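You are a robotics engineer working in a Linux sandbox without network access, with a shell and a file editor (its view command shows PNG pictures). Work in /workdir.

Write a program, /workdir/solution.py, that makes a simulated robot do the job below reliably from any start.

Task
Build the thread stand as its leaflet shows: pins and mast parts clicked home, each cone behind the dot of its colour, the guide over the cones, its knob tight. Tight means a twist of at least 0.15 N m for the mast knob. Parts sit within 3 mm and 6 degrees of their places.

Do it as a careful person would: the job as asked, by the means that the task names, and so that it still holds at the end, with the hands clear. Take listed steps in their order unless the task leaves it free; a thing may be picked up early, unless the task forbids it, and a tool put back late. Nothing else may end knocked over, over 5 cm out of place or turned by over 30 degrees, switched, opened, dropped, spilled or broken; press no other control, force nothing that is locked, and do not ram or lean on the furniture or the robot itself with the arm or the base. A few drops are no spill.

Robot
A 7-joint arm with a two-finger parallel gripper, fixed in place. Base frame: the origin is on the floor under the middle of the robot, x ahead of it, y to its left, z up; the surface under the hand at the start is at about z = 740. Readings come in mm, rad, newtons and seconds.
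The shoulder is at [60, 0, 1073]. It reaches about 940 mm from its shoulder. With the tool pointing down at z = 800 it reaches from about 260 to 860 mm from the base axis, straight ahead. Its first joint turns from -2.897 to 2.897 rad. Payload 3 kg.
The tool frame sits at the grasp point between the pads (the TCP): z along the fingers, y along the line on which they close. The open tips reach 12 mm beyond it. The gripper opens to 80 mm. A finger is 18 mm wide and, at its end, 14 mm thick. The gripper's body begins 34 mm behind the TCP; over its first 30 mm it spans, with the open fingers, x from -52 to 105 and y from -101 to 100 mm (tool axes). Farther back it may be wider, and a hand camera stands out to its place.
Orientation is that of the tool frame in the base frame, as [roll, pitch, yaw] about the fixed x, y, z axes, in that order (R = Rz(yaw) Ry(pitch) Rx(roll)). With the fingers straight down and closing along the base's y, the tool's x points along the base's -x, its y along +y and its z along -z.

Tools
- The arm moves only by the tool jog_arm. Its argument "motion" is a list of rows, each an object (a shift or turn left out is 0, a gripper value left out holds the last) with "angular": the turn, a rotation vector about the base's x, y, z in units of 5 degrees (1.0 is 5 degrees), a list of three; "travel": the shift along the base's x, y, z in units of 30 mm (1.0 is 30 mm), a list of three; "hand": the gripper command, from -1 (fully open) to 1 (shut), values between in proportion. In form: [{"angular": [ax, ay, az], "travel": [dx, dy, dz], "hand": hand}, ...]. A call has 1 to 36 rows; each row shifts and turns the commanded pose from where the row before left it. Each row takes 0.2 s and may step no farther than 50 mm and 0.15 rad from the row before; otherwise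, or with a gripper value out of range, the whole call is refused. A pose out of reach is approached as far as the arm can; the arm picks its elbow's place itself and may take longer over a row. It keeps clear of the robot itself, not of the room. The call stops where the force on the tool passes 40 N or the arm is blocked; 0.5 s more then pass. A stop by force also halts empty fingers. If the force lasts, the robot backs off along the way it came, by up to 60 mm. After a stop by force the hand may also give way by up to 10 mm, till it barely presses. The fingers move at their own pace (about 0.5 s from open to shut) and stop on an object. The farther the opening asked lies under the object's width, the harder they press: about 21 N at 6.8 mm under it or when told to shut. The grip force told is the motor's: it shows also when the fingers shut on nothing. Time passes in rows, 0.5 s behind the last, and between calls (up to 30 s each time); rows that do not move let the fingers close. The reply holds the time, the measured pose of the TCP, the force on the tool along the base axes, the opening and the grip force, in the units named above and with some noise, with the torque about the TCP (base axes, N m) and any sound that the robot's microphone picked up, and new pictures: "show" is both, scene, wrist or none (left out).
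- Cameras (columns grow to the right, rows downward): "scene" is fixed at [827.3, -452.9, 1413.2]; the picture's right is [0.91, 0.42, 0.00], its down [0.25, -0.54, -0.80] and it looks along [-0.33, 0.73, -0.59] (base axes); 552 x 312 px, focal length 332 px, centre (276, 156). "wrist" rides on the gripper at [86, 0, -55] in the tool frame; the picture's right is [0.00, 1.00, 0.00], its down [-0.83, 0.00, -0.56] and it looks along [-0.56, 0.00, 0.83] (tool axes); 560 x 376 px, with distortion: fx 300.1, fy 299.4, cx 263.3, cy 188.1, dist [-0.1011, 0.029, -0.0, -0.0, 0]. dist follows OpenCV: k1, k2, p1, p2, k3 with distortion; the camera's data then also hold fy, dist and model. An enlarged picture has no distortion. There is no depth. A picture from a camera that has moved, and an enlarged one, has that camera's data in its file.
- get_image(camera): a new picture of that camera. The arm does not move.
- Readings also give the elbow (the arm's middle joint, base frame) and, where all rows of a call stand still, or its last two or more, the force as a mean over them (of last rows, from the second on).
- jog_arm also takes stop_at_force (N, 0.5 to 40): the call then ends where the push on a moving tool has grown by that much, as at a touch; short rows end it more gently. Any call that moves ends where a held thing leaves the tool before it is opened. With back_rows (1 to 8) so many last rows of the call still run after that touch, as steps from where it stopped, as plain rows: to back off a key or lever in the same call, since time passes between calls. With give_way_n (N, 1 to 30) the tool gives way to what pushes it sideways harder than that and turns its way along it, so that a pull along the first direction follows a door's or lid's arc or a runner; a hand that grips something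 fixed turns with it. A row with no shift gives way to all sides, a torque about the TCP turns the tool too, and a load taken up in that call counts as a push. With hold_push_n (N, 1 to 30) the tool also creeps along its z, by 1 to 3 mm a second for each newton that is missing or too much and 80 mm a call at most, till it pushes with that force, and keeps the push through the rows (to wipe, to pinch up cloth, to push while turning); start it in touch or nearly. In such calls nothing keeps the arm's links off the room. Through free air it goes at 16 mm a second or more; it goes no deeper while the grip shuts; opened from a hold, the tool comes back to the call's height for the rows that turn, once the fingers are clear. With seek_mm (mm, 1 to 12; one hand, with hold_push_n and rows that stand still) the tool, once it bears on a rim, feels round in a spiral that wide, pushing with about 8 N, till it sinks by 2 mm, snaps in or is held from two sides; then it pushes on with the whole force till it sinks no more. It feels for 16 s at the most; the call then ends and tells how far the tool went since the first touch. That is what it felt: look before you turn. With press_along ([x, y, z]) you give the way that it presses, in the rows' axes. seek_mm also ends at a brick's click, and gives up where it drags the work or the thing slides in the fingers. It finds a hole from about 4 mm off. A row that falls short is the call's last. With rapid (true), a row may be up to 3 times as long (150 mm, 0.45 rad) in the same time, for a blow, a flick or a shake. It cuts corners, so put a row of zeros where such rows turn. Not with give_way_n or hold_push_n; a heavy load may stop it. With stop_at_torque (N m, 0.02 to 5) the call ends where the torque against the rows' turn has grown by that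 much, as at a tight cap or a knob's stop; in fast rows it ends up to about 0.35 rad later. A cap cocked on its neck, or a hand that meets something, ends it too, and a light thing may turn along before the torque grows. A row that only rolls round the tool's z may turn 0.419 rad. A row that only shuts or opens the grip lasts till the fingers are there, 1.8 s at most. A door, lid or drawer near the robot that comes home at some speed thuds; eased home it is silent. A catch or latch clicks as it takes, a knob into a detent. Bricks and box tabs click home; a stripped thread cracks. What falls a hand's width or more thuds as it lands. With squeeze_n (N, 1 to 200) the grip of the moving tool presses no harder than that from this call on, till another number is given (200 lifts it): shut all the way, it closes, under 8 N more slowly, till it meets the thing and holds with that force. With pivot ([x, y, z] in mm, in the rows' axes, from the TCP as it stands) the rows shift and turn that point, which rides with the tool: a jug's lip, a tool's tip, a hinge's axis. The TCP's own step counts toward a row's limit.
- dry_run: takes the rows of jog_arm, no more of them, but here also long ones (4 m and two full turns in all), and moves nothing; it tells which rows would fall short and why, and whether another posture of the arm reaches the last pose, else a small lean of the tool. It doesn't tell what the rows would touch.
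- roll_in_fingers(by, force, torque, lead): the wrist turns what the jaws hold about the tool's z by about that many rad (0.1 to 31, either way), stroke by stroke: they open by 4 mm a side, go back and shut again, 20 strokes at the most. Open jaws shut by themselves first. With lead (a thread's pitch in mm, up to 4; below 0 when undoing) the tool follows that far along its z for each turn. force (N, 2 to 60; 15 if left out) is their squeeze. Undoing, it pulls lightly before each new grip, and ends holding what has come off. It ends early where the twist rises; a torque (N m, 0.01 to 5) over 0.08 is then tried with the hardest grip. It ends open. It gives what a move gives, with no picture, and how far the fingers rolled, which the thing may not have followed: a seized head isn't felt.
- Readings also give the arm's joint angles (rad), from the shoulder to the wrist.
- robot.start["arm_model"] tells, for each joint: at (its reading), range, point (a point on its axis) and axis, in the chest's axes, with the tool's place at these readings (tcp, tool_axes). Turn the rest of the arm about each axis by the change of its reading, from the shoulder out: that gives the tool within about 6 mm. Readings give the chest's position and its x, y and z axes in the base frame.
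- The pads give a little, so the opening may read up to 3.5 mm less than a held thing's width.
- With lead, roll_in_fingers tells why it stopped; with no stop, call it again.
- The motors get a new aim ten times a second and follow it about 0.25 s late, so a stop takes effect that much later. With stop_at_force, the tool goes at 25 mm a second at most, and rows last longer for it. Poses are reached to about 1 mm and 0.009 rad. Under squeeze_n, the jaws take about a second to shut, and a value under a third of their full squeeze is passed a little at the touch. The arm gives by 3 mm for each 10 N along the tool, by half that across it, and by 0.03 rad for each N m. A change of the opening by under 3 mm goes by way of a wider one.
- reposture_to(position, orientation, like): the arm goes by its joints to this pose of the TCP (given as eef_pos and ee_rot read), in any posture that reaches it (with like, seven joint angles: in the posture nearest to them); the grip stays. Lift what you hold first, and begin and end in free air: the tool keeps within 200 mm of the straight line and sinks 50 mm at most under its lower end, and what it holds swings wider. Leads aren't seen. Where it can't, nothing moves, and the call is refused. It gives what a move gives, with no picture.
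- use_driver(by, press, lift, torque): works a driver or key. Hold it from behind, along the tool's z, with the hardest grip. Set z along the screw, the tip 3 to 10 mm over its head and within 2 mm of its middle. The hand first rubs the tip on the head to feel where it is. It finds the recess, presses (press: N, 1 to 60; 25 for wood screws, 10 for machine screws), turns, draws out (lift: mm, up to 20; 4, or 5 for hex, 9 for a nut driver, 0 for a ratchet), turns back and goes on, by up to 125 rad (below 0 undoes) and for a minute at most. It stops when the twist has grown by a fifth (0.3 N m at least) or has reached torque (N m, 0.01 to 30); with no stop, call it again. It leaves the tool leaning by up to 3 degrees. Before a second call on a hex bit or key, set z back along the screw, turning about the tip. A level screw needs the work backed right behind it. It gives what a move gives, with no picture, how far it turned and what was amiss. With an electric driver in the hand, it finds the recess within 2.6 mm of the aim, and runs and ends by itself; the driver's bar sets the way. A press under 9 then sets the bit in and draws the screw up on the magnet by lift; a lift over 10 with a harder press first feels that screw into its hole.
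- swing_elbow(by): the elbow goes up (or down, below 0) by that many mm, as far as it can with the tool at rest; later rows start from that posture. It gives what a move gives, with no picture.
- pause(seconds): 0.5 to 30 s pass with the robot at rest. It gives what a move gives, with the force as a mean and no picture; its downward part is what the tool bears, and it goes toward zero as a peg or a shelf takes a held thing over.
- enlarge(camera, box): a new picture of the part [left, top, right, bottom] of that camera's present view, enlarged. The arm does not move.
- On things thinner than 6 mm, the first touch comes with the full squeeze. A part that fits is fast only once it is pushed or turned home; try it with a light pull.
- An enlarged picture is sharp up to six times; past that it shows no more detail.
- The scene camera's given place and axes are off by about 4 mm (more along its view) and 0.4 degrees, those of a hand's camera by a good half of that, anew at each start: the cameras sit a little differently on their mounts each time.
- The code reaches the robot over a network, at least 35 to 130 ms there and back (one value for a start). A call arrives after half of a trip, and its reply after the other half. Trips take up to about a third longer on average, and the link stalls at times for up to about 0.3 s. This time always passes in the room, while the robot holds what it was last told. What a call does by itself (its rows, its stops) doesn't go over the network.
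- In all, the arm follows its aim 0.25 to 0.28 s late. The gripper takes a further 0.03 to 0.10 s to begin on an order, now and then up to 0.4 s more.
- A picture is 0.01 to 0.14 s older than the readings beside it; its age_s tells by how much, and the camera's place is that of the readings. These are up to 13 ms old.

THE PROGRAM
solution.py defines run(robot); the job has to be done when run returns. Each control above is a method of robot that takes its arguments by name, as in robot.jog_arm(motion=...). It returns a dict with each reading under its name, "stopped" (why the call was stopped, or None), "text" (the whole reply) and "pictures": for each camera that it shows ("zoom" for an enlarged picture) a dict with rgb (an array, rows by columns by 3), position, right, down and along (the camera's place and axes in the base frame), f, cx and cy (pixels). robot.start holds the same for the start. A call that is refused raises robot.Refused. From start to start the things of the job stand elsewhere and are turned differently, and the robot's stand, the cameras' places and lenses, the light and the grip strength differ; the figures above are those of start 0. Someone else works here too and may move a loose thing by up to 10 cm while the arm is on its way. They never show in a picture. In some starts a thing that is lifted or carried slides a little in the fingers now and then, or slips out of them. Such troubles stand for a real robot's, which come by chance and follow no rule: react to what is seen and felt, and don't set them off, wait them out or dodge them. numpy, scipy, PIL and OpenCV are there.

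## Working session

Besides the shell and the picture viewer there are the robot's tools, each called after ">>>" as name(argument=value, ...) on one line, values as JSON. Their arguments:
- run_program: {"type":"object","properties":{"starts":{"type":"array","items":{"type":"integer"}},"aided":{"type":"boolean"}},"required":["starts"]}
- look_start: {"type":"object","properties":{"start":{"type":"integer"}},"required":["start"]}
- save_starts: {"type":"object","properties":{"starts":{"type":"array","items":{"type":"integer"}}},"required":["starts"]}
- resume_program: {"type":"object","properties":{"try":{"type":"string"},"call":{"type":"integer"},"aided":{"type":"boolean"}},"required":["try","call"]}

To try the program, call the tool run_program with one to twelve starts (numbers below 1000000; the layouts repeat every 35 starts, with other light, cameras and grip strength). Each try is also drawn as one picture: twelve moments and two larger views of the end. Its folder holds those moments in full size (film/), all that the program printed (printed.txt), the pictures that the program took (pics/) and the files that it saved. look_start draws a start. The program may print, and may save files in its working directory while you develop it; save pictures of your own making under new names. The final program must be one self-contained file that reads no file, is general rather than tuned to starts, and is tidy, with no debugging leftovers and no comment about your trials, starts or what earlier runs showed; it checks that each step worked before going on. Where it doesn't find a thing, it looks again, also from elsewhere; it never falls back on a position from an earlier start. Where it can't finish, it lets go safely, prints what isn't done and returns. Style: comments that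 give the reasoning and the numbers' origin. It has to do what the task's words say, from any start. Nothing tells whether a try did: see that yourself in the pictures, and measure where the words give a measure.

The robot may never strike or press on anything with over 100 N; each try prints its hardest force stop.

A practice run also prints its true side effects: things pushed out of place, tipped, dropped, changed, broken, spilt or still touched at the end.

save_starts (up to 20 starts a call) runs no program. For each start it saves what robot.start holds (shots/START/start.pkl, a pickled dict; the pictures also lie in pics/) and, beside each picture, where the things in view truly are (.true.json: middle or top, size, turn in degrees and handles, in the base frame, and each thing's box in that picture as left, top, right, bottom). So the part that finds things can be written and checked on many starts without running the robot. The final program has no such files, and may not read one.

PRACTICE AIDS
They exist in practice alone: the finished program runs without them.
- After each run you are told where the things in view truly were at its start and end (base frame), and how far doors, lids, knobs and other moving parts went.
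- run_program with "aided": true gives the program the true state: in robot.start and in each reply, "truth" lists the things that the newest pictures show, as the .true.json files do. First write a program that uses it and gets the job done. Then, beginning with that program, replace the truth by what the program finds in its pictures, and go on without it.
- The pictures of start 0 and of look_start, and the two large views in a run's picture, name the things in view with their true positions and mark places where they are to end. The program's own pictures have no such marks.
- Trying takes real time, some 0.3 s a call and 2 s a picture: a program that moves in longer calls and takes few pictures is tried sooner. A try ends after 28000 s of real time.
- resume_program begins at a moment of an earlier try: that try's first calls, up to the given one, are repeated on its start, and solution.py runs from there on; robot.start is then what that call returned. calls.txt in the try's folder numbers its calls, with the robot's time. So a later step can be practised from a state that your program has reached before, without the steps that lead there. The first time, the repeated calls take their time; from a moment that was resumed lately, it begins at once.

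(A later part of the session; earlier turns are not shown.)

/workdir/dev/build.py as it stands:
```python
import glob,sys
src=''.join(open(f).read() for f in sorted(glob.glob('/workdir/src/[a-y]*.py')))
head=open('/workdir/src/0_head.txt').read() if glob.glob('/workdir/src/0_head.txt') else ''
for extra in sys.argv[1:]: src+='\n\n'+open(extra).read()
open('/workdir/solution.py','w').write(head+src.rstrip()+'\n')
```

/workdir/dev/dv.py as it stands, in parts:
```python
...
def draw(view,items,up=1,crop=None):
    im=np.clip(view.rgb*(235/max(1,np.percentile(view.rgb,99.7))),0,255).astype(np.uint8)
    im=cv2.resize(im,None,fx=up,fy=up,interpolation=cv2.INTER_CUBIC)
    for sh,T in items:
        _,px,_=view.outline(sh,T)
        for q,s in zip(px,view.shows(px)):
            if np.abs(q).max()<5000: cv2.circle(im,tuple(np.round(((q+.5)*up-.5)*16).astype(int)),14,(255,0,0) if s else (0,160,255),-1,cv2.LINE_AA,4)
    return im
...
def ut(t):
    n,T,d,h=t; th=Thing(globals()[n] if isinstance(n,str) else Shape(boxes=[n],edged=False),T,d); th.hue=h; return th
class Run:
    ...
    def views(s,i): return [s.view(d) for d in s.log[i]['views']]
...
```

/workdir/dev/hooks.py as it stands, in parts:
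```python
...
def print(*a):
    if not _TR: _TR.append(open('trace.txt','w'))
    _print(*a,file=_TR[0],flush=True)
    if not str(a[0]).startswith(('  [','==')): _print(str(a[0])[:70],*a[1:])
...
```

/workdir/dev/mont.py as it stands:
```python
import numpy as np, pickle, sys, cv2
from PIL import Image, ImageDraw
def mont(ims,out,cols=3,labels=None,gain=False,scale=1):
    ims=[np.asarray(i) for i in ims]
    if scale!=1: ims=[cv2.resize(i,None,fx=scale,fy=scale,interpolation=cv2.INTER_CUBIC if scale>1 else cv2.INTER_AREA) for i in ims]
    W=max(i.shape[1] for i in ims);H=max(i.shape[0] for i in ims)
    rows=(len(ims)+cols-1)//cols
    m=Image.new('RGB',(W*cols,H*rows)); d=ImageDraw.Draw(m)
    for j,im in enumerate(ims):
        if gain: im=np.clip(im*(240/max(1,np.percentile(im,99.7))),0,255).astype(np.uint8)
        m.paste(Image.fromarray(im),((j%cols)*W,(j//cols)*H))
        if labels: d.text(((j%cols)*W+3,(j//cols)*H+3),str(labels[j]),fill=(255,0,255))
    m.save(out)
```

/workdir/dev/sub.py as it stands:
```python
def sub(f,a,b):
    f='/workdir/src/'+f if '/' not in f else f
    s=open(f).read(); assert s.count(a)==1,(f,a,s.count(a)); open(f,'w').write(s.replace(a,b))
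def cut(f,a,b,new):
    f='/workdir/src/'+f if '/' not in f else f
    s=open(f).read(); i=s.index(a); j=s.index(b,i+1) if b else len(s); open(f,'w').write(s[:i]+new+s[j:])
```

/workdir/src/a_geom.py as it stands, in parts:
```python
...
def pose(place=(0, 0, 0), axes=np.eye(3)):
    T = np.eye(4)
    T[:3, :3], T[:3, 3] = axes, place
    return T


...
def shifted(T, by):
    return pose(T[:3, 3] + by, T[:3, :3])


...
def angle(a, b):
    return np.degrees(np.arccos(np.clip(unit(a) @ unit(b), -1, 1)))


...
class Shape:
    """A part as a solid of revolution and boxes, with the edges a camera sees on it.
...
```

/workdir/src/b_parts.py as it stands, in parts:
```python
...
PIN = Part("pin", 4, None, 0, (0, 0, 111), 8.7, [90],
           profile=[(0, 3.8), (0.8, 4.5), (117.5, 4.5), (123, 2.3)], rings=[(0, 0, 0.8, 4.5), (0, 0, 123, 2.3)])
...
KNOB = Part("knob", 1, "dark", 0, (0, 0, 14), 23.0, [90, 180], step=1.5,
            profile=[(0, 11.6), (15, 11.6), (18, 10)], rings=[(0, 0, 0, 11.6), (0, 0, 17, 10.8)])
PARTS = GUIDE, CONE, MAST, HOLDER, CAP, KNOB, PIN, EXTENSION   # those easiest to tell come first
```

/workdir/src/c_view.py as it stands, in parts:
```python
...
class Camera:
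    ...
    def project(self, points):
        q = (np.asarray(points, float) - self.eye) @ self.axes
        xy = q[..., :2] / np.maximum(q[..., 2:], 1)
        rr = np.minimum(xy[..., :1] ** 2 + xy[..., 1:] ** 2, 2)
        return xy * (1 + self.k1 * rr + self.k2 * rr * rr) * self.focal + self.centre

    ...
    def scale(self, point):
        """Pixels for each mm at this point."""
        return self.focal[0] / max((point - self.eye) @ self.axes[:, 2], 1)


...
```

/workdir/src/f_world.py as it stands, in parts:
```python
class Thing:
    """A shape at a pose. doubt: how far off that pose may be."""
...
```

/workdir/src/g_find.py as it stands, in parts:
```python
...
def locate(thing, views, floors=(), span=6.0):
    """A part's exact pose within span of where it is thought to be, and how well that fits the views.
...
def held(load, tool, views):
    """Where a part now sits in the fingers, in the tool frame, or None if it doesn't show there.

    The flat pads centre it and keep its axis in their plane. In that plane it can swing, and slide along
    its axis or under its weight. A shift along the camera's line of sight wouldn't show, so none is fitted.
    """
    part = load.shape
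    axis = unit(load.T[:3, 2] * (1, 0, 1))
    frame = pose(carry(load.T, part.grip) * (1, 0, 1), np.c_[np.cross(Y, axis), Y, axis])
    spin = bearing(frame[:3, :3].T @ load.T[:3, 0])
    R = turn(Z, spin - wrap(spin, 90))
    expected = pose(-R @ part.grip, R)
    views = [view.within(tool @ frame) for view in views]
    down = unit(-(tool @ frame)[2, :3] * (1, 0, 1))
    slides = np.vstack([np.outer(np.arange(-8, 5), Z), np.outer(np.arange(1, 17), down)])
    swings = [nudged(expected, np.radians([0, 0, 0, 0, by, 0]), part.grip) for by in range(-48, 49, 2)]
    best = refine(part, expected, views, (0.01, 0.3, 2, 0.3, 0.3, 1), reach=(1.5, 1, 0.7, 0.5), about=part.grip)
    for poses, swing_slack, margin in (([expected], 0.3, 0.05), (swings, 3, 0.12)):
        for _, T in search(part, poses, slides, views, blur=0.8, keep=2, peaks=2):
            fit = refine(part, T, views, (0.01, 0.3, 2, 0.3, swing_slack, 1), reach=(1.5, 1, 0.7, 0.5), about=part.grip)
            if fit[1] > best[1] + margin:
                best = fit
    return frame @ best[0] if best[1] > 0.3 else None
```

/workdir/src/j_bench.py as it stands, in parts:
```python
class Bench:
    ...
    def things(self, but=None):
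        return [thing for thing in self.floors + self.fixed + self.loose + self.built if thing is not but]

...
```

View /workdir/pics/a.png

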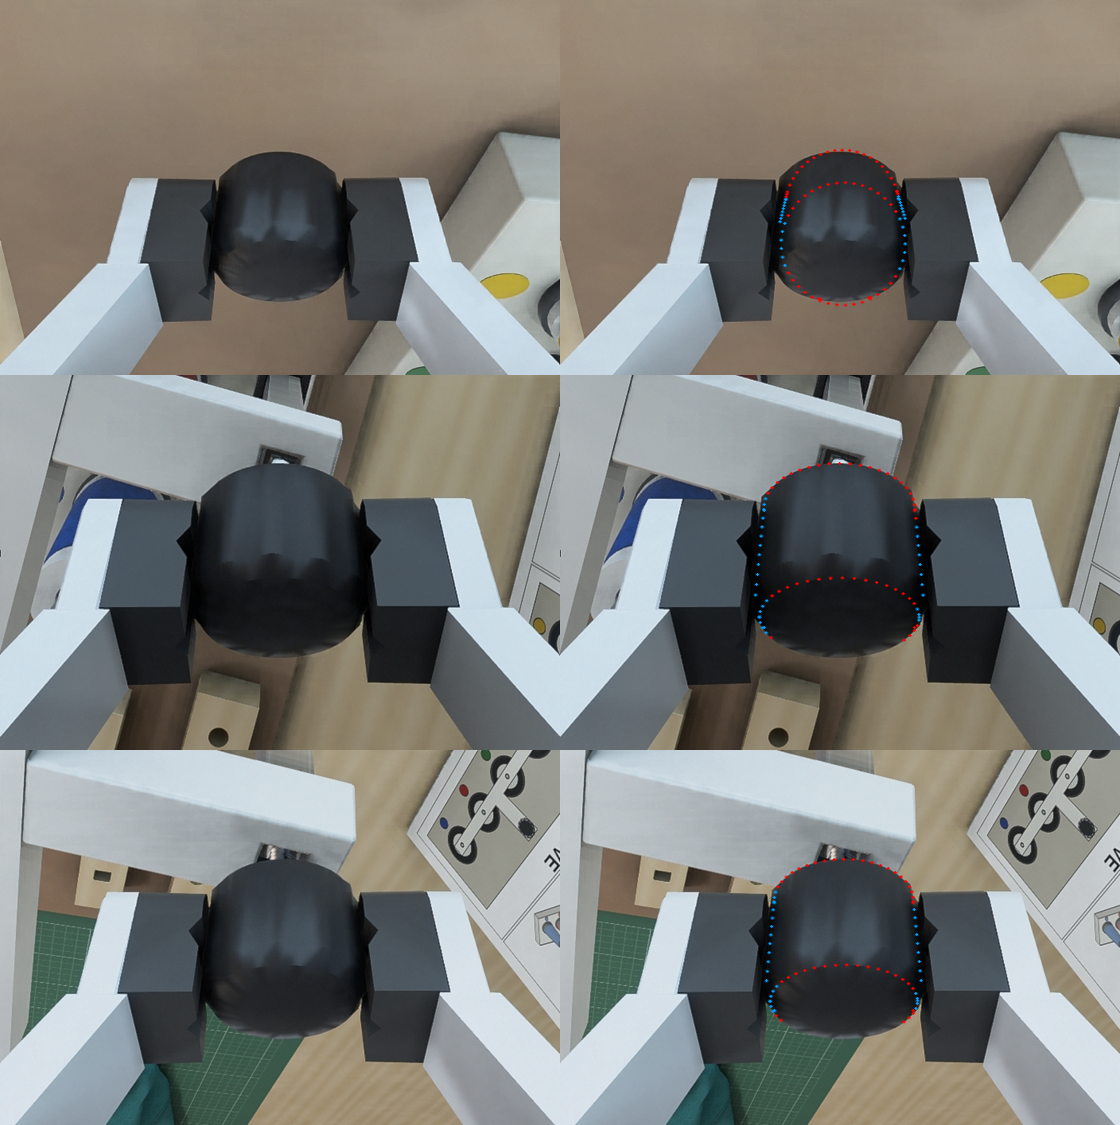

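```bash
cd /workdir && export OMP_NUM_THREADS=1 && cat > /tmp/a.py <<'E'
exec(open('/workdir/dev/dv.py').read())
R=Run('013_start5')
vs=[R.views(232)[0],R.views(234)[0],R.views(237)[0]]
tool=R.log[237]['tool']; print(tool[:3,3],angle(tool[:3,2],-Z))
T=R.log[235]['T']; p=T[:3,3]; print(p, [t for t in R.things if isinstance(t[0],str) and t[0]=='BOARD'][0][1][:3,3])
cs=[]
for v,c in zip(vs,[p+8*Z,p+8*Z,p+48*Z]):
    g=cv2.GaussianBlur(v.rgb.astype(np.float32),(0,0),.7); 
    px=v.project(c)
    bg=np.median(g[...,0]); m=(g[...,0]<0.62*bg).astype(np.uint8)
    n,lab=cv2.connectedComponents(m); m=(lab==lab[int(px[1]),int(px[0])]).astype(np.uint8)
    con=max(cv2.findContours(m,cv2.RETR_EXTERNAL,cv2.CHAIN_APPROX_NONE)[0],key=len)[:,0].astype(float)
    if len(cs)==2: con=con[np.abs(con[:,0]-px[0])<50]
    cs.append(con)
a=np.linspace(0,2*np.pi,90)
def hull(v,x,y,z,r0,r1,h,h0=0):
    P=np.vstack([np.c_[x+r*np.cos(a),y+r*np.sin(a),z+hh+0*a] for r,hh in ((r0,h0),(r1,h))])
    return cv2.convexHull(v.project(P).astype(np.float32))
def f(q):
    out=[]
    for k,(v,c) in enumerate(zip(vs,cs)):
        d=q[5]*tool[:3,1] if k==2 else 0*Z
        H=hull(v,q[0]+d[0],q[1]+d[1],749+(40 if k==2 else 0),*q[2:5])
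        out+=[(cv2.pointPolygonTest(H,tuple(map(float,pt)),True)-.5)/v.scale(p) for pt in c]
    return np.array(out)
r=least_squares(f,[p[0],p[1],12,12,15,0],diff_step=1e-4,loss='soft_l1',f_scale=.4,jac=lambda q:np.stack([(f(q+.05*e)-f(q-.05*e))/.1 for e in np.eye(6)],1))
print(r.x,np.std(r.fun))
q=r.x
K=Shape(profile=[(0,q[2]),(q[4],q[3])],rings=[(0,0,0,q[2]),(0,0,q[4],q[3])],step=1.5)
mont([draw(v,[(K,pose((q[0],q[1],749+(40 if k==2 else 0))))],2)[150:620,300:860] for k,v in enumerate(vs)],'/workdir/pics/a.png',3,['']*3)
E
python3 /tmp/a.py
```

```text
[297.5 270.3 803.2] 2.986476498934207
[299.78 267.87 747.31] [460.39 207.33 748.85]
[299.65 268.24  12.17  11.57  14.15  -0.25] 0.4119952335601565
```

View /workdir/pics/a.png

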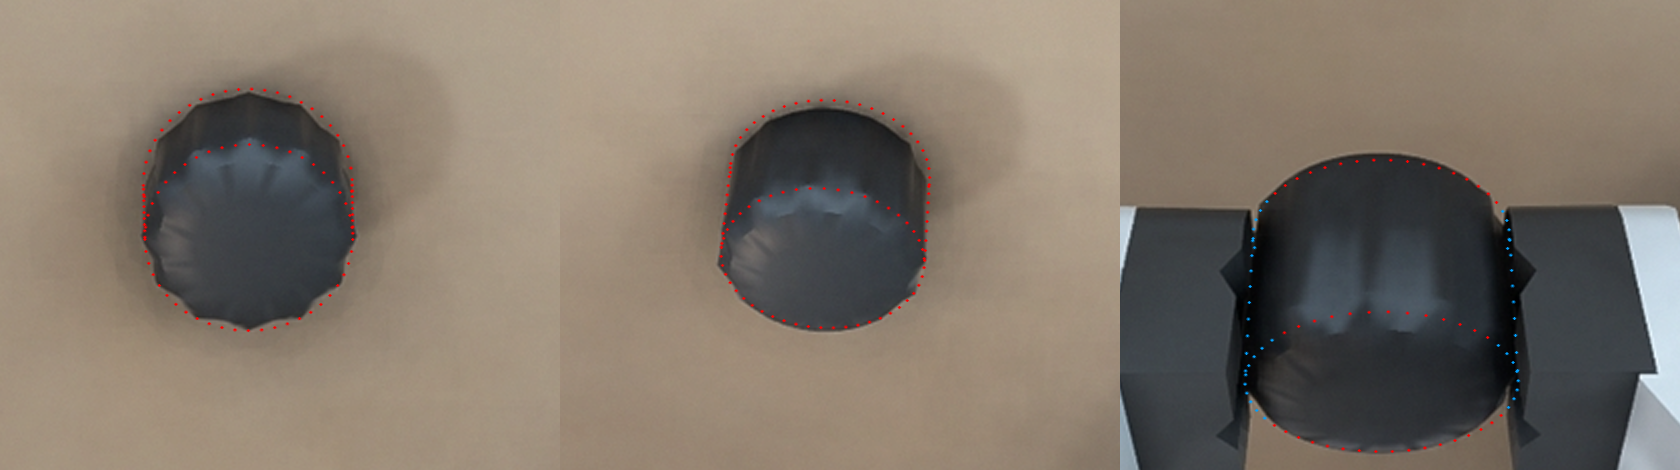

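```bash
cd /workdir && export OMP_NUM_THREADS=1 && cat > /tmp/e.py <<'E'
exec(open('/workdir/dev/sub.py').read())
sub('b_parts.py',"profile=[(0, 11.6), (15, 11.6), (18, 10)], rings=[(0, 0, 0, 11.6), (0, 0, 17, 10.8)])",
 "profile=[(0, 11.7), (14, 11.7)], rings=[(0, 0, 0, 11.7), (0, 0, 14, 11.6)])")
sub('g_find.py',"(swings, 3, 0.12))","(swings, 3, 0.12 if part.paint else 0.25))")
E
python3 /tmp/e.py; cat > /tmp/a.py <<'E'
exec(open('/workdir/dev/dv.py').read())
R=Run('013_start5')
fl=[ut(t) for t in R.things[:3]]
for i in (232,234,235):
    e=R.log[i]; T,q=locate(Thing(KNOB,e['T0']),R.views(i),fl); print(T[:3,3],angle(T[:3,2],Z),q)
for i in (237,238,240):
    e=R.log[i]; T0=np.linalg.inv(R.log[237]['tool'])@shifted(T,40*Z)
    U=held(Thing(KNOB,T0),e['tool'],R.views(i)); print(T0[:3,3],U[:3,3],angle(U[:3,2],T0[:3,2]))
R=Run('013_start4')
for i in (37,39,41):
    e=R.log[i]; T0=R.log[36]['T']
    U=held(Thing(PIN,T0),e['tool'],R.views(i)); print(T0[:3,3],U[:3,3],angle(U[:3,2],T0[:3,2]))
E
python3 /tmp/a.py; python3 dev/build.py dev/hooks.py
```

```text
[299.22 268.53 748.85] 3.311057046181443e-05 0.5644338783377361
[300.28 267.55 748.85] 1.9599638118362943e-05 0.6873631941397693
[299.57 268.28 749.77] 2.457350230473355 0.6592238699746417
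[-2.15 -0.42 13.56] [-2.12 -0.58 14.84] 0.25563507506259614
[-2.15 -0.42 13.56] [-2.15 -0.23 14.65] 0.3102721449975639
[-2.15 -0.42 13.56] [-2.16 -0.3  14.83] 0.2291554914783619
[ -2.12   0.6  111.21] [ -2.16   0.59 111.48] 0.18232533919826702
[ -2.12   0.6  111.21] [ -2.2    0.39 111.29] 0.08807744923650498
[ -2.12   0.6  111.21] [ -2.41   0.85 110.97] 0.39146279526931216
```

>>> run_program(starts=[0,1,2,3,4,5,6,7,8,9,10,11], aided=true)

```text
start 0: the simulator could not run this start; take another

start 1: the program ran to its end; ended at 1321 s after 781 calls; force stops 0; side effects: none; picture: runs/014_start1/film.png
truly, at the start (base frame, mm): cone holder middle [633.0, 60.0, 766.0], turned -55.0 degrees; yellow thread cone middle [342.0, 424.0, 786.0], turned -45.0 degrees; spool cap middle [493.0, 466.0, 752.0], turned 96.0 degrees; cone holder middle [767.0, -60.0, 764.0], turned -65.0 degrees; green thread cone middle [339.0, 548.0, 786.0], turned -45.0 degrees; spool cap middle [245.0, 405.0, 755.0], turned 10.0 degrees; cone holder middle [546.0, 24.0, 766.0], turned -160.0 degrees; red thread cone middle [402.0, 484.0, 786.0], turned -45.0 degrees; spool cap middle [448.0, 683.0, 746.0], turned -115.0 degrees; cone holder middle [625.0, -89.0, 766.0], turned -81.0 degrees; blue thread cone middle [254.0, 487.0, 786.0], turned -54.0 degrees; spool cap middle [152.0, 474.0, 753.0], turned 70.0 degrees; thread guide middle [423.0, 151.0, 756.0], turned 169.0 degrees; spool pin middle [719.0, 186.0, 810.0], turned -45.0 degrees; spool pin middle [754.0, 151.0, 810.0], turned -45.0 degrees; spool pin middle [790.0, 115.0, 810.0], turned -45.0 degrees
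truly, at the end (base frame, mm): cone holder middle [549.0, 251.0, 790.0], turned -37.0 degrees; yellow thread cone middle [456.0, 345.0, 814.0], turned -41.0 degrees; spool cap middle [549.0, 250.0, 858.0], turned 77.0 degrees; green thread cone middle [500.0, 297.0, 814.0], turned -67.0 degrees; spool cap middle [456.0, 344.0, 858.0], turned -9.0 degrees; cone holder middle [455.0, 344.0, 790.0], turned -98.0 degrees; red thread cone middle [548.0, 250.0, 814.0], turned -80.0 degrees; spool cap middle [596.0, 204.0, 858.0], turned -143.0 degrees; cone holder middle [501.0, 298.0, 790.0], turned -51.0 degrees; blue thread cone middle [594.0, 203.0, 814.0], turned -120.0 degrees; spool cap middle [502.0, 298.0, 858.0], turned 18.0 degrees; thread guide middle [545.0, 295.0, 970.0], turned -45.0 degrees; spool pin middle [455.0, 344.0, 817.0], turned -15.0 degrees; black mast middle [563.0, 313.0, 821.0], turned -45.0 degrees; mast extension middle [563.0, 313.0, 925.0], turned 46.0 degrees; mast knob middle [563.0, 313.0, 986.0], turned -143.0 degrees
The thread stand is built.

start 2: the simulator could not run this start; take another

start 3: the program ran to its end; ended at 1341 s after 795 calls; force stops 0; side effects: none; picture: runs/014_start3/film.png
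truly, at the start (base frame, mm): cone holder middle [822.0, 304.0, 757.0], turned -58.0 degrees; yellow thread cone middle [307.0, 530.0, 786.0], turned -45.0 degrees; cone holder middle [708.0, 56.0, 766.0], turned 71.0 degrees; green thread cone middle [289.0, 667.0, 786.0], turned 38.0 degrees; cone holder middle [507.0, 162.0, 766.0], turned -21.0 degrees; red thread cone middle [367.0, 591.0, 786.0], turned -45.0 degrees; spool cap middle [245.0, 376.0, 755.0], turned -125.0 degrees; cone holder middle [838.0, 91.0, 757.0], turned -13.0 degrees; blue thread cone middle [243.0, 594.0, 786.0], turned -45.0 degrees; spool cap middle [225.0, 467.0, 755.0], turned 76.0 degrees; thread guide middle [397.0, 288.0, 756.0], turned -45.0 degrees; spool pin middle [684.0, 292.0, 810.0], turned -45.0 degrees; spool pin middle [719.0, 257.0, 810.0], turned -45.0 degrees; spool pin middle [754.0, 221.0, 810.0], turned -45.0 degrees; spool pin middle [790.0, 186.0, 810.0], turned -45.0 degrees; black mast middle [666.0, 218.0, 819.0], turned -45.0 degrees
truly, at the end (base frame, mm): cone holder middle [560.0, 311.0, 790.0], turned 164.0 degrees; yellow thread cone middle [420.0, 450.0, 814.0], turned -36.0 degrees; spool cap middle [560.0, 311.0, 858.0], turned -70.0 degrees; cone holder middle [467.0, 404.0, 790.0], turned 115.0 degrees; green thread cone middle [467.0, 404.0, 814.0], turned 19.0 degrees; spool cap middle [514.0, 358.0, 858.0], turned -130.0 degrees; cone holder middle [419.0, 451.0, 790.0], turned 14.0 degrees; red thread cone middle [512.0, 357.0, 814.0], turned -73.0 degrees; spool cap middle [420.0, 450.0, 858.0], turned -134.0 degrees; cone holder middle [513.0, 357.0, 790.0], turned 36.0 degrees; blue thread cone middle [560.0, 312.0, 814.0], turned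 -79.0 degrees; spool cap middle [466.0, 405.0, 858.0], turned 57.0 degrees; thread guide middle [509.0, 401.0, 970.0], turned -47.0 degrees; spool pin middle [466.0, 404.0, 817.0], turned -10.0 degrees; spool pin middle [419.0, 451.0, 817.0], turned -18.0 degrees; black mast middle [528.0, 419.0, 821.0], turned -46.0 degrees
pin: the pin is not where it was
pin: the pin is not where it was
pin: the pin is not where it was
pin: the pin is not where it was
black mast: it stands on the rim
mast extension: the mast extension is not where it was
The thread stand is built.

start 4: the program ran to its end; ended at 961 s after 613 calls; force stops 0; side effects: none; picture: runs/014_start4/film.png
truly, at the start (base frame, mm): cone holder middle [897.0, -9.0, 757.0], turned -132.0 degrees; yellow thread cone middle [307.0, 389.0, 786.0], turned -45.0 degrees; spool cap middle [374.0, 551.0, 746.0], turned 145.0 degrees; cone holder middle [884.0, 201.0, 757.0], turned 129.0 degrees; green thread cone middle [303.0, 513.0, 786.0], turned -45.0 degrees; spool cap middle [500.0, 394.0, 751.0], turned 169.0 degrees; cone holder middle [596.0, -160.0, 763.0], turned 36.0 degrees; red thread cone middle [384.0, 439.0, 786.0], turned 156.0 degrees; spool cap middle [197.0, 361.0, 755.0], turned -62.0 degrees; cone holder middle [754.0, -30.0, 766.0], turned -41.0 degrees; blue thread cone middle [243.0, 453.0, 786.0], turned -45.0 degrees; thread guide middle [397.0, 147.0, 756.0], turned -45.0 degrees; spool pin middle [684.0, 151.0, 810.0], turned -45.0 degrees; spool pin middle [719.0, 115.0, 810.0], turned -45.0 degrees; spool pin middle [754.0, 80.0, 810.0], turned -45.0 degrees; spool pin middle [790.0, 45.0, 810.0], turned -45.0 degrees
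truly, at the end (base frame, mm): cone holder middle [513.0, 216.0, 790.0], turned -103.0 degrees; yellow thread cone middle [421.0, 310.0, 814.0], turned -64.0 degrees; spool cap middle [515.0, 215.0, 858.0], turned 117.0 degrees; cone holder middle [559.0, 168.0, 790.0], turned 178.0 degrees; green thread cone middle [466.0, 264.0, 814.0], turned -55.0 degrees; spool cap middle [500.0, 394.0, 751.0], turned 169.0 degrees; cone holder middle [419.0, 309.0, 790.0], turned 96.0 degrees; red thread cone middle [514.0, 217.0, 814.0], turned 133.0 degrees; spool cap middle [465.0, 263.0, 858.0], turned -114.0 degrees; cone holder middle [466.0, 262.0, 790.0], turned 18.0 degrees; blue thread cone middle [560.0, 169.0, 814.0], turned -79.0 degrees; spool cap middle [418.0, 310.0, 858.0], turned -51.0 degrees; thread guide middle [397.0, 147.0, 756.0], turned -45.0 degrees; spool pin middle [419.0, 309.0, 817.0], turned -18.0 degrees; spool pin middle [465.0, 263.0, 817.0], turned -19.0 degrees; spool pin middle [514.0, 216.0, 817.0], turned -27.0 degrees
cap: no cap found that can be taken
cap: no cap found that can be taken
cap: no cap found that can be taken
cap: no cap found that can be taken
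cap: no cap found that can be taken
cap: no cap found that can be taken
cap: no cap found that can be taken
Not done: the cap could not be seated

start 5: the program ran to its end; ended at 1219 s after 727 calls; force stops 0; side effects: none; picture: runs/014_start5/film.png
truly, at the start (base frame, mm): cone holder middle [803.0, -130.0, 757.0], turned 110.0 degrees; yellow thread cone middle [307.0, 389.0, 786.0], turned -45.0 degrees; cone holder middle [628.0, 27.0, 766.0], turned -157.0 degrees; green thread cone middle [317.0, 499.0, 786.0], turned 16.0 degrees; spool cap middle [477.0, 448.0, 746.0], turned -42.0 degrees; cone holder middle [697.0, -60.0, 766.0], turned 22.0 degrees; red thread cone middle [367.0, 449.0, 786.0], turned -45.0 degrees; spool cap middle [166.0, 435.0, 755.0], turned -70.0 degrees; cone holder middle [496.0, 21.0, 766.0], turned -7.0 degrees; blue thread cone middle [243.0, 453.0, 786.0], turned -45.0 degrees; spool cap middle [358.0, 71.0, 746.0], turned -77.0 degrees; thread guide middle [397.0, 147.0, 756.0], turned -45.0 degrees; spool pin middle [684.0, 151.0, 810.0], turned -45.0 degrees; spool pin middle [719.0, 115.0, 810.0], turned -45.0 degrees; spool pin middle [754.0, 80.0, 810.0], turned -45.0 degrees; spool pin middle [790.0, 45.0, 810.0], turned -45.0 degrees
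truly, at the end (base frame, mm): cone holder middle [559.0, 169.0, 790.0], turned 146.0 degrees; yellow thread cone middle [419.0, 310.0, 814.0], turned -54.0 degrees; spool cap middle [513.0, 217.0, 858.0], turned -156.0 degrees; cone holder middle [466.0, 262.0, 790.0], turned -158.0 degrees; green thread cone middle [467.0, 261.0, 814.0], turned -20.0 degrees; spool cap middle [559.0, 169.0, 858.0], turned -76.0 degrees; cone holder middle [513.0, 216.0, 790.0], turned 54.0 degrees; red thread cone middle [513.0, 217.0, 814.0], turned -51.0 degrees; spool cap middle [467.0, 262.0, 858.0], turned -108.0 degrees; cone holder middle [420.0, 309.0, 790.0], turned 35.0 degrees; blue thread cone middle [561.0, 168.0, 814.0], turned -114.0 degrees; spool cap middle [420.0, 309.0, 858.0], turned -54.0 degrees; thread guide middle [509.0, 260.0, 970.0], turned -47.0 degrees; spool pin middle [420.0, 309.0, 817.0], turned -19.0 degrees; spool pin middle [466.0, 262.0, 817.0], turned -57.0 degrees; spool pin middle [513.0, 216.0, 817.0], turned -30.0 degrees
pin: stopped in row 1: the held thing left the tool; the commanded pos
cone: stopped in row 8: the held thing left the tool; the commanded po
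The thread stand is built.

start 6: the program ran to its end; ended at 1208 s after 681 calls; force stops 0; side effects: none; picture: runs/014_start6/film.png
truly, at the start (base frame, mm): cone holder middle [465.0, 101.0, 766.0], turned 179.0 degrees; yellow thread cone middle [255.0, 499.0, 786.0], turned 50.0 degrees; spool cap middle [123.0, 532.0, 755.0], turned -164.0 degrees; cone holder middle [850.0, 187.0, 757.0], turned 178.0 degrees; green thread cone middle [252.0, 608.0, 786.0], turned -177.0 degrees; spool cap middle [176.0, 460.0, 755.0], turned -45.0 degrees; cone holder middle [794.0, 31.0, 757.0], turned -129.0 degrees; red thread cone middle [332.0, 555.0, 786.0], turned -45.0 degrees; spool cap middle [146.0, 597.0, 755.0], turned 167.0 degrees; cone holder middle [611.0, -78.0, 764.0], turned 167.0 degrees; blue thread cone middle [199.0, 550.0, 786.0], turned 150.0 degrees; spool cap middle [335.0, 479.0, 755.0], turned -37.0 degrees; thread guide middle [340.0, 248.0, 756.0], turned -48.0 degrees; spool pin middle [648.0, 257.0, 810.0], turned -45.0 degrees; spool pin middle [684.0, 221.0, 810.0], turned -45.0 degrees; spool pin middle [719.0, 186.0, 810.0], turned -45.0 degrees
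truly, at the end (base frame, mm): cone holder middle [384.0, 415.0, 790.0], turned -138.0 degrees; yellow thread cone middle [385.0, 415.0, 814.0], turned 13.0 degrees; spool cap middle [430.0, 369.0, 858.0], turned 158.0 degrees; cone holder middle [525.0, 275.0, 790.0], turned -167.0 degrees; green thread cone middle [430.0, 367.0, 814.0], turned 172.0 degrees; spool cap middle [384.0, 415.0, 858.0], turned -66.0 degrees; cone holder middle [478.0, 322.0, 790.0], turned -87.0 degrees; red thread cone middle [477.0, 322.0, 814.0], turned -69.0 degrees; spool cap middle [525.0, 275.0, 858.0], turned 109.0 degrees; cone holder middle [430.0, 368.0, 790.0], turned -144.0 degrees; blue thread cone middle [525.0, 277.0, 814.0], turned 113.0 degrees; spool cap middle [478.0, 321.0, 858.0], turned -5.0 degrees; thread guide middle [474.0, 366.0, 970.0], turned -47.0 degrees; spool pin middle [384.0, 415.0, 816.0], turned -15.0 degrees; spool pin middle [431.0, 368.0, 816.0], turned -43.0 degrees; spool pin middle [478.0, 322.0, 817.0], turned -30.0 degrees
The thread stand is built.

start 7: the program ran to its end; ended at 1290 s after 797 calls; force stops 0; side effects: none; picture: runs/014_start7/film.png
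truly, at the start (base frame, mm): cone holder middle [728.0, 89.0, 766.0], turned -165.0 degrees; yellow thread cone middle [307.0, 530.0, 786.0], turned -45.0 degrees; spool cap middle [38.0, 546.0, 746.0], turned 175.0 degrees; cone holder middle [592.0, -5.0, 765.0], turned -173.0 degrees; green thread cone middle [303.0, 654.0, 786.0], turned -45.0 degrees; spool cap middle [489.0, 541.0, 752.0], turned 102.0 degrees; cone holder middle [530.0, 77.0, 766.0], turned -91.0 degrees; red thread cone middle [367.0, 591.0, 786.0], turned -45.0 degrees; spool cap middle [141.0, 540.0, 755.0], turned -116.0 degrees; cone holder middle [695.0, 350.0, 762.0], turned -47.0 degrees; blue thread cone middle [230.0, 582.0, 786.0], turned -85.0 degrees; spool cap middle [218.0, 749.0, 746.0], turned -118.0 degrees; thread guide middle [397.0, 288.0, 756.0], turned -45.0 degrees; spool pin middle [684.0, 292.0, 810.0], turned -45.0 degrees; spool pin middle [719.0, 257.0, 810.0], turned -45.0 degrees; spool pin middle [754.0, 221.0, 810.0], turned -45.0 degrees
truly, at the end (base frame, mm): cone holder middle [512.0, 358.0, 790.0], turned -125.0 degrees; yellow thread cone middle [419.0, 451.0, 814.0], turned -35.0 degrees; spool cap middle [466.0, 403.0, 858.0], turned 144.0 degrees; cone holder middle [466.0, 404.0, 790.0], turned -127.0 degrees; green thread cone middle [466.0, 405.0, 814.0], turned -91.0 degrees; spool cap middle [512.0, 357.0, 858.0], turned 91.0 degrees; cone holder middle [420.0, 451.0, 790.0], turned -45.0 degrees; red thread cone middle [513.0, 357.0, 814.0], turned -20.0 degrees; spool cap middle [420.0, 450.0, 858.0], turned -142.0 degrees; blue thread cone middle [560.0, 310.0, 814.0], turned -125.0 degrees; spool cap middle [560.0, 311.0, 858.0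], turned -160.0 degrees; thread guide middle [509.0, 401.0, 970.0], turned -46.0 degrees; black mast middle [527.0, 419.0, 821.0], turned -45.0 degrees; mast extension middle [527.0, 419.0, 925.0], turned 46.0 degrees; mast knob middle [527.0, 419.0, 986.0], turned -15.0 degrees; thread stand base middle [498.0, 389.0, 761.0], turned -45.0 degrees
The thread stand is built.

start 8: the simulator could not run this start; take another

start 9: the program ran to its end; ended at 380 s after 286 calls; force stops 0; side effects: cone pin is still touched; picture: runs/014_start9/film.png
truly, at the start (base frame, mm): cone holder middle [444.0, 52.0, 766.0], turned -44.0 degrees; yellow thread cone middle [283.0, 431.0, 786.0], turned -42.0 degrees; spool cap middle [158.0, 251.0, 746.0], turned -175.0 degrees; cone holder middle [727.0, 217.0, 757.0], turned -18.0 degrees; green thread cone middle [278.0, 557.0, 786.0], turned -7.0 degrees; spool cap middle [185.0, 578.0, 753.0], turned -80.0 degrees; cone holder middle [598.0, -27.0, 766.0], turned -104.0 degrees; red thread cone middle [332.0, 484.0, 786.0], turned -45.0 degrees; spool cap middle [243.0, 632.0, 753.0], turned 99.0 degrees; cone holder middle [621.0, -120.0, 766.0], turned 31.0 degrees; blue thread cone middle [216.0, 500.0, 786.0], turned -9.0 degrees; spool cap middle [106.0, 485.0, 755.0], turned -82.0 degrees; thread guide middle [362.0, 182.0, 756.0], turned -45.0 degrees; spool pin middle [648.0, 186.0, 810.0], turned -45.0 degrees; spool pin middle [684.0, 151.0, 810.0], turned -45.0 degrees; spool pin middle [719.0, 115.0, 810.0], turned -45.0 degrees
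truly, at the end (base frame, mm): cone holder middle [444.0, 52.0, 766.0], turned -44.0 degrees; yellow thread cone middle [284.0, 431.0, 786.0], turned -42.0 degrees; spool cap middle [158.0, 251.0, 746.0], turned -175.0 degrees; cone holder middle [727.0, 217.0, 757.0], turned -18.0 degrees; green thread cone middle [279.0, 557.0, 786.0], turned -7.0 degrees; cone holder middle [598.0, -27.0, 766.0], turned -104.0 degrees; red thread cone middle [332.0, 484.0, 786.0], turned -45.0 degrees; cone holder middle [621.0, -120.0, 766.0], turned 31.0 degrees; blue thread cone middle [216.0, 500.0, 786.0], turned -9.0 degrees; spool cap middle [106.0, 485.0, 755.0], turned -82.0 degrees; thread guide middle [362.0, 182.0, 756.0], turned -45.0 degrees; spool pin middle [384.0, 344.0, 816.0], turned -16.0 degrees; spool pin middle [431.0, 298.0, 817.0], turned -42.0 degrees; spool pin middle [472.0, 244.0, 859.0], turned -19.0 degrees; spool pin middle [755.0, 80.0, 810.0], turned -45.0 degrees; black mast middle [631.0, 112.0, 819.0], turned -45.0 degrees
pin: it stands on the rim
pin: it didn't click
pin: it didn't click
pin: it didn't click
pin: it didn't click
pin: it didn't click
pin: it didn't click
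Not done: the pin could not be seated

start 10: the simulator could not run this start; take another

start 11: the program ran to its end; ended at 675 s after 413 calls; force stops 0; side effects: none; picture: runs/014_start11/film.png
truly, at the start (base frame, mm): cone holder middle [669.0, -537.0, 757.0], turned -77.0 degrees; yellow thread cone middle [642.0, 158.0, 786.0], turned -90.0 degrees; spool cap middle [458.0, 220.0, 750.0], turned -13.0 degrees; cone holder middle [816.0, -345.0, 757.0], turned 164.0 degrees; green thread cone middle [727.0, 248.0, 786.0], turned -90.0 degrees; spool cap middle [456.0, 4.0, 746.0], turned -12.0 degrees; cone holder middle [523.0, -243.0, 766.0], turned -152.0 degrees; red thread cone middle [727.0, 158.0, 786.0], turned -90.0 degrees; spool cap middle [852.0, 356.0, 746.0], turned 158.0 degrees; cone holder middle [559.0, -492.0, 763.0], turned 157.0 degrees; blue thread cone middle [656.0, 267.0, 786.0], turned 158.0 degrees; spool cap middle [515.0, 270.0, 755.0], turned -134.0 degrees; thread guide middle [534.0, -77.0, 756.0], turned -90.0 degrees; spool pin middle [740.0, -277.0, 810.0], turned -90.0 degrees; spool pin middle [740.0, -327.0, 810.0], turned -90.0 degrees; spool pin middle [740.0, -377.0, 810.0], turned -90.0 degrees
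truly, at the end (base frame, mm): cone holder middle [665.0, -111.0, 790.0], turned -61.0 degrees; yellow thread cone middle [642.0, 158.0, 786.0], turned -90.0 degrees; spool cap middle [458.0, 220.0, 750.0], turned -14.0 degrees; cone holder middle [816.0, -345.0, 757.0], turned 164.0 degrees; green thread cone middle [727.0, 248.0, 786.0], turned -90.0 degrees; spool cap middle [456.0, 4.0, 746.0], turned -12.0 degrees; cone holder middle [665.0, 22.0, 790.0], turned -70.0 degrees; red thread cone middle [727.0, 158.0, 786.0], turned -90.0 degrees; cone holder middle [664.0, -44.0, 790.0], turned -159.0 degrees; blue thread cone middle [656.0, 267.0, 786.0], turned 158.0 degrees; spool cap middle [515.0, 270.0, 755.0], turned -134.0 degrees; thread guide middle [535.0, -77.0, 756.0], turned -90.0 degrees; spool pin middle [665.0, -44.0, 817.0], turned -68.0 degrees; spool pin middle [665.0, 22.0, 817.0], turned -65.0 degrees; spool pin middle [665.0, -111.0, 816.0], turned -64.0 degrees; spool pin middle [666.0, -176.0, 817.0], turned -76.0 degrees
pin: the pin is not where it was
pin: the pin is not where it was
pin: the pin is not where it was
pin: the pin is not where it was
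cone holder: no cone holder found that can be taken
cone holder: no cone holder found that can be taken
cone holder: no cone holder found that can be taken
cone holder: no cone holder found that can be taken
cone holder: no cone holder found that can be taken
cone holder: no cone holder found that can be taken
cone holder: no cone holder found that can be taken
Not done: the cone holder could not be seated
```

```bash
cd /workdir && ls runs | tail -14 && ls runs/014_start9 && cut -c1-190 runs/014_start9/trace.txt | sed -n 30,100p
```

```text
013_start7
013_start9
014_start0
014_start1
014_start10
014_start11
014_start2
014_start3
014_start4
014_start5
014_start6
014_start7
014_start8
014_start9
calls.txt
film
film.png
log.pkl
pics
printed.txt
solution.py
trace.txt
  [99 123s] held 24 q85/85 foot [  0.1   0.5 112. ] d [-0.   0.3  0.3] turn 0.1 w8.6 TRUE [ 1.3 -0.2 -1. ] 0
  [103 127s] held 25 q83/83 foot [  0.1   0.  112. ] d [-0.  -0.5 -0. ] turn 0.1 w8.6 TRUE [ 1.5 -0.  -1.1] 0
  [103 127s] target 26 PLATE [-0.2  0.2  0. ] q0.74
  [107 130s] held 27 q82/82 foot [ -0.1   0.3 112.1] d [-0.2  0.2  0.1] turn 0.1 w8.6 TRUE [ 1.3 -0.4 -0.4] 0
  [107 130s] target 28 PLATE [ 0.1  0.1 -0. ] q0.77
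  [117 143s] press 4 {}  foot [-33.2  -1.6  -5.6] F [-1.3 -0.2  3.8] 
  [118 143s] ! jog_arm None heard: snap at [431.4 299.  866.3] F [-0.5 -1.6 11.8] w 8.6
  [118 146s] press 14 {} snap foot [-33.1   0.4 -16.6] F [-0.5 -1.6 11.8] 
  [122 151s] locate 29 PIN 1 q0.74 [-32.8  -0.2 -16.2] d [ 1.3  0.6 -0. ] tilt 0.0 TRUE [-0.5  0.2  0.9] 1
== pin None cpu 80
  [122 151s] plan 30 pin roll 155 tilt 0 pitch 0 open 23 0.2s
  [125 157s] locate 31 PIN 1 q0.82 [300.2  72.1 -22.3] d [ 0.6  0.2 -0. ] tilt 0.0 TRUE [ 0.2  0.4 -0.1] 0
  [125 157s] plan 32 pin roll 35 tilt 0 pitch 0 open 23 0.2s
  [128 160s] locate 33 PIN 1 q0.85 [300.4  72.3 -22.3] d [ 0.3 -0.  -0. ] tilt 0.0 TRUE [-0.   0.4 -0.1] 0
  [128 160s] locate 34 PIN 2 q0.83 [300.3  72.  -22.3] d [-0.3 -0.1  0. ] tilt 0.0 TRUE [ 0.2  0.6 -0.1] 0
  [128 160s] plan 35 pin roll 34 tilt 0 pitch 0 open 23 0.3s
  [145 181s] held 36 q71/76 foot [ -0.2   0.4 111.1] d [-0.2 -0.3 -0.1] turn 0.2 w8.0 TRUE [-1.   0.4 19.9] 0
  [149 184s] held 37 q12/30 NONE w7.3 TRUE [ -2.1 -10.   19.9] 11
  [149 184s] target 38 PLATE [-0.1 -0.5 -0. ] q0.67
  [157 192s] held 39 q11/39 NONE w10.6 TRUE [ -3.2 -10.7   5.7] 12
  [157 192s] target 40 PLATE [ 0.1 -0.   0. ] q0.64
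  [164 202s] press 4 {}  foot [31.1 -5.9  5.6] F [-0.2 -0.3  2.6] 
pin: it stands on the rim
  [170 207s] held 41 q37/68 foot [-14.   -0.3 116.7] d [-13.8  -0.7   5.7] turn 7.1 w8.3 TRUE [ 0.9  0.8 -3.1] 4
  [170 207s] target 42 PLATE [0.1 0.2 0. ] q0.68
  [174 211s] held 43 q69/70 foot [-13.6  -0.2 117.3] d [0.3 0.1 0.6] turn 0.2 w8.3 TRUE [ 1.4  0.3 -3.8] 3
  [174 211s] target 44 PLATE [-0.5 -0.  -0. ] q0.53
  [177 216s] press 4 {}  foot [33.2 -1.4 -1.6] F [ 0.1 -0.2  6.1] 
  [178 234s] press 8 {'rows': 36, 'seek_mm': 4}  foot [33.5 -1.3 -3.3] F [-0.5  0.6  9. ] 
  [179 236s] press 14 {}  foot [33.8 -1.2 -3.4] F [-0.5  1.5 12.5] 
  [180 239s] press 20 {}  foot [33.6 -0.6 -5.8] F [ 0.7  1.2 13.9] 
pin: it didn't click
  [186 244s] held 45 q68/71 foot [-12.8  -0.2 118.4] d [ 0.8 -0.   1.1] turn 0.5 w8.4 TRUE [ 1.7 -0.1 -8.9] 3
  [186 244s] target 46 PLATE [ 0.4 -0.2  0. ] q0.64
  [190 248s] held 47 q68/68 foot [-12.1  -0.1 118.7] d [0.7 0.1 0.3] turn 0.4 w8.4 TRUE [ 1.2  0.1 -8.8] 3
  [190 248s] target 48 PLATE [-0. -0. -0.] q0.56
  [193 254s] press 4 {}  foot [33.1 -1.6 -6.9] F [-0.1  0.2  5.1] 
  [194 256s] press 14 {}  foot [33.1  0.7 -7.1] F [-0.4  1.1 12.9] 
  [195 259s] press 20 {}  foot [33.   1.8 -9.2] F [ 0.1  1.6 18.8] 
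pin: it didn't click
  [201 264s] held 49 q60/71 foot [-11.7  -0.2 118.9] d [ 0.4 -0.1  0.2] turn 0.2 w8.4 TRUE [  2.9  -0.3 -11.2] 4
  [201 264s] target 50 PLATE [0.  0.2 0. ] q0.63
  [205 269s] held 51 q58/63 foot [-12.4  -0.7 123.7] d [-0.7 -0.5  4.8] turn 0.2 w8.4 TRUE [  3.7   0.1 -15.9] 4
  [205 269s] target 52 PLATE [ 0.2 -0.1  0. ] q0.59
  [215 284s] press 4 {}  foot [ 33.4  -0.9 -11. ] F [-0.2 -0.3 -0.6] 
  [216 287s] press 14 {}  foot [ 32.8   1.9 -14.6] F [ 1.1  0.4 15.3] 
  [217 290s] press 20 {}  foot [ 33.3   2.2 -17.3] F [-0.6  1.6 16.9] 
pin: it didn't click
  [225 297s] held 53 q53/56 foot [-12.1  -0.3 124.3] d [0.3 0.4 0.5] turn 0.2 w8.4 TRUE [  5.    0.7 -18.8] 5
  [225 297s] target 54 PLATE [-0.3 -0.1 -0. ] q0.74
  [229 300s] held 55 q60/60 foot [-11.6  -0.5 124.7] d [ 0.5 -0.2  0.5] turn 0.3 w8.4 TRUE [  4.3   0.4 -19.2] 5
  [229 300s] target 56 PLATE [ 0.1 -0.1 -0. ] q0.56
  [239 315s] press 4 {}  foot [ 33.6  -1.8 -10.7] F [ 0.   0.8 -0.8] 
  [240 317s] press 14 {}  foot [ 33.1   0.4 -18.3] F [ 0.7  1.  12.9] 
  [241 320s] press 20 {}  foot [ 33.4   2.8 -20.9] F [-0.5  1.6 18.8] 
pin: it didn't click
  [247 325s] held 57 q41/61 foot [-11.5   0.7 124.7] d [ 0.1  1.2 -0.1] turn 0.6 w8.4 TRUE [  7.    0.2 -22.4] 8
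  [247 325s] target 58 PLATE [-0.1 -0.   0. ] q0.56
  [251 330s] held 59 q45/54 foot [-11.4  -0.9 125.3] d [ 0.1 -1.6  0.6] turn 0.8 w8.4 TRUE [  7.    0.8 -22.7] 8
  [251 330s] target 60 PLATE [-0.  -0.1 -0. ] q0.26
  [260 344s] press 4 {}  foot [ 33.5  -2.2 -11. ] F [ 0.8  0.2 -0.7] 
  [261 347s] press 14 {}  foot [ 33.1   0.5 -21.7] F [ 1.1  2.2 12.6] 
  [262 349s] press 20 {}  foot [ 33.4   2.3 -25.1] F [-0.5  3.4 16.3] 
pin: it didn't click
  [268 355s] held 61 q49/52 foot [-11.4  -0.8 125.4] d [0.  0.2 0.2] turn 0.0 w8.4 TRUE [  8.7   0.6 -26.1] 10
  [268 355s] target 62 PLATE [0.  0.2 0. ] q0.50
  [272 358s] held 63 q37/53 foot [-11.4   0.6 125.4] d [ 0.   1.3 -0.1] turn 0.7 w8.4 TRUE [  8.8  -0.3 -26. ] 10
  [272 358s] target 64 PLATE [ 0.1 -0.2 -0. ] q0.27
  [282 372s] press 4 {}  foot [ 32.9  -1.4 -10.6] F [-0.3  0.5 -0.8] 
  [283 374s] press 14 {}  foot [ 33.2   1.1 -25.9] F [ 0.6  2.  12.3] 
  [284 377s] press 20 {}  foot [ 32.7   3.7 -26.6] F [ 1.   4.4 19.9] 
```

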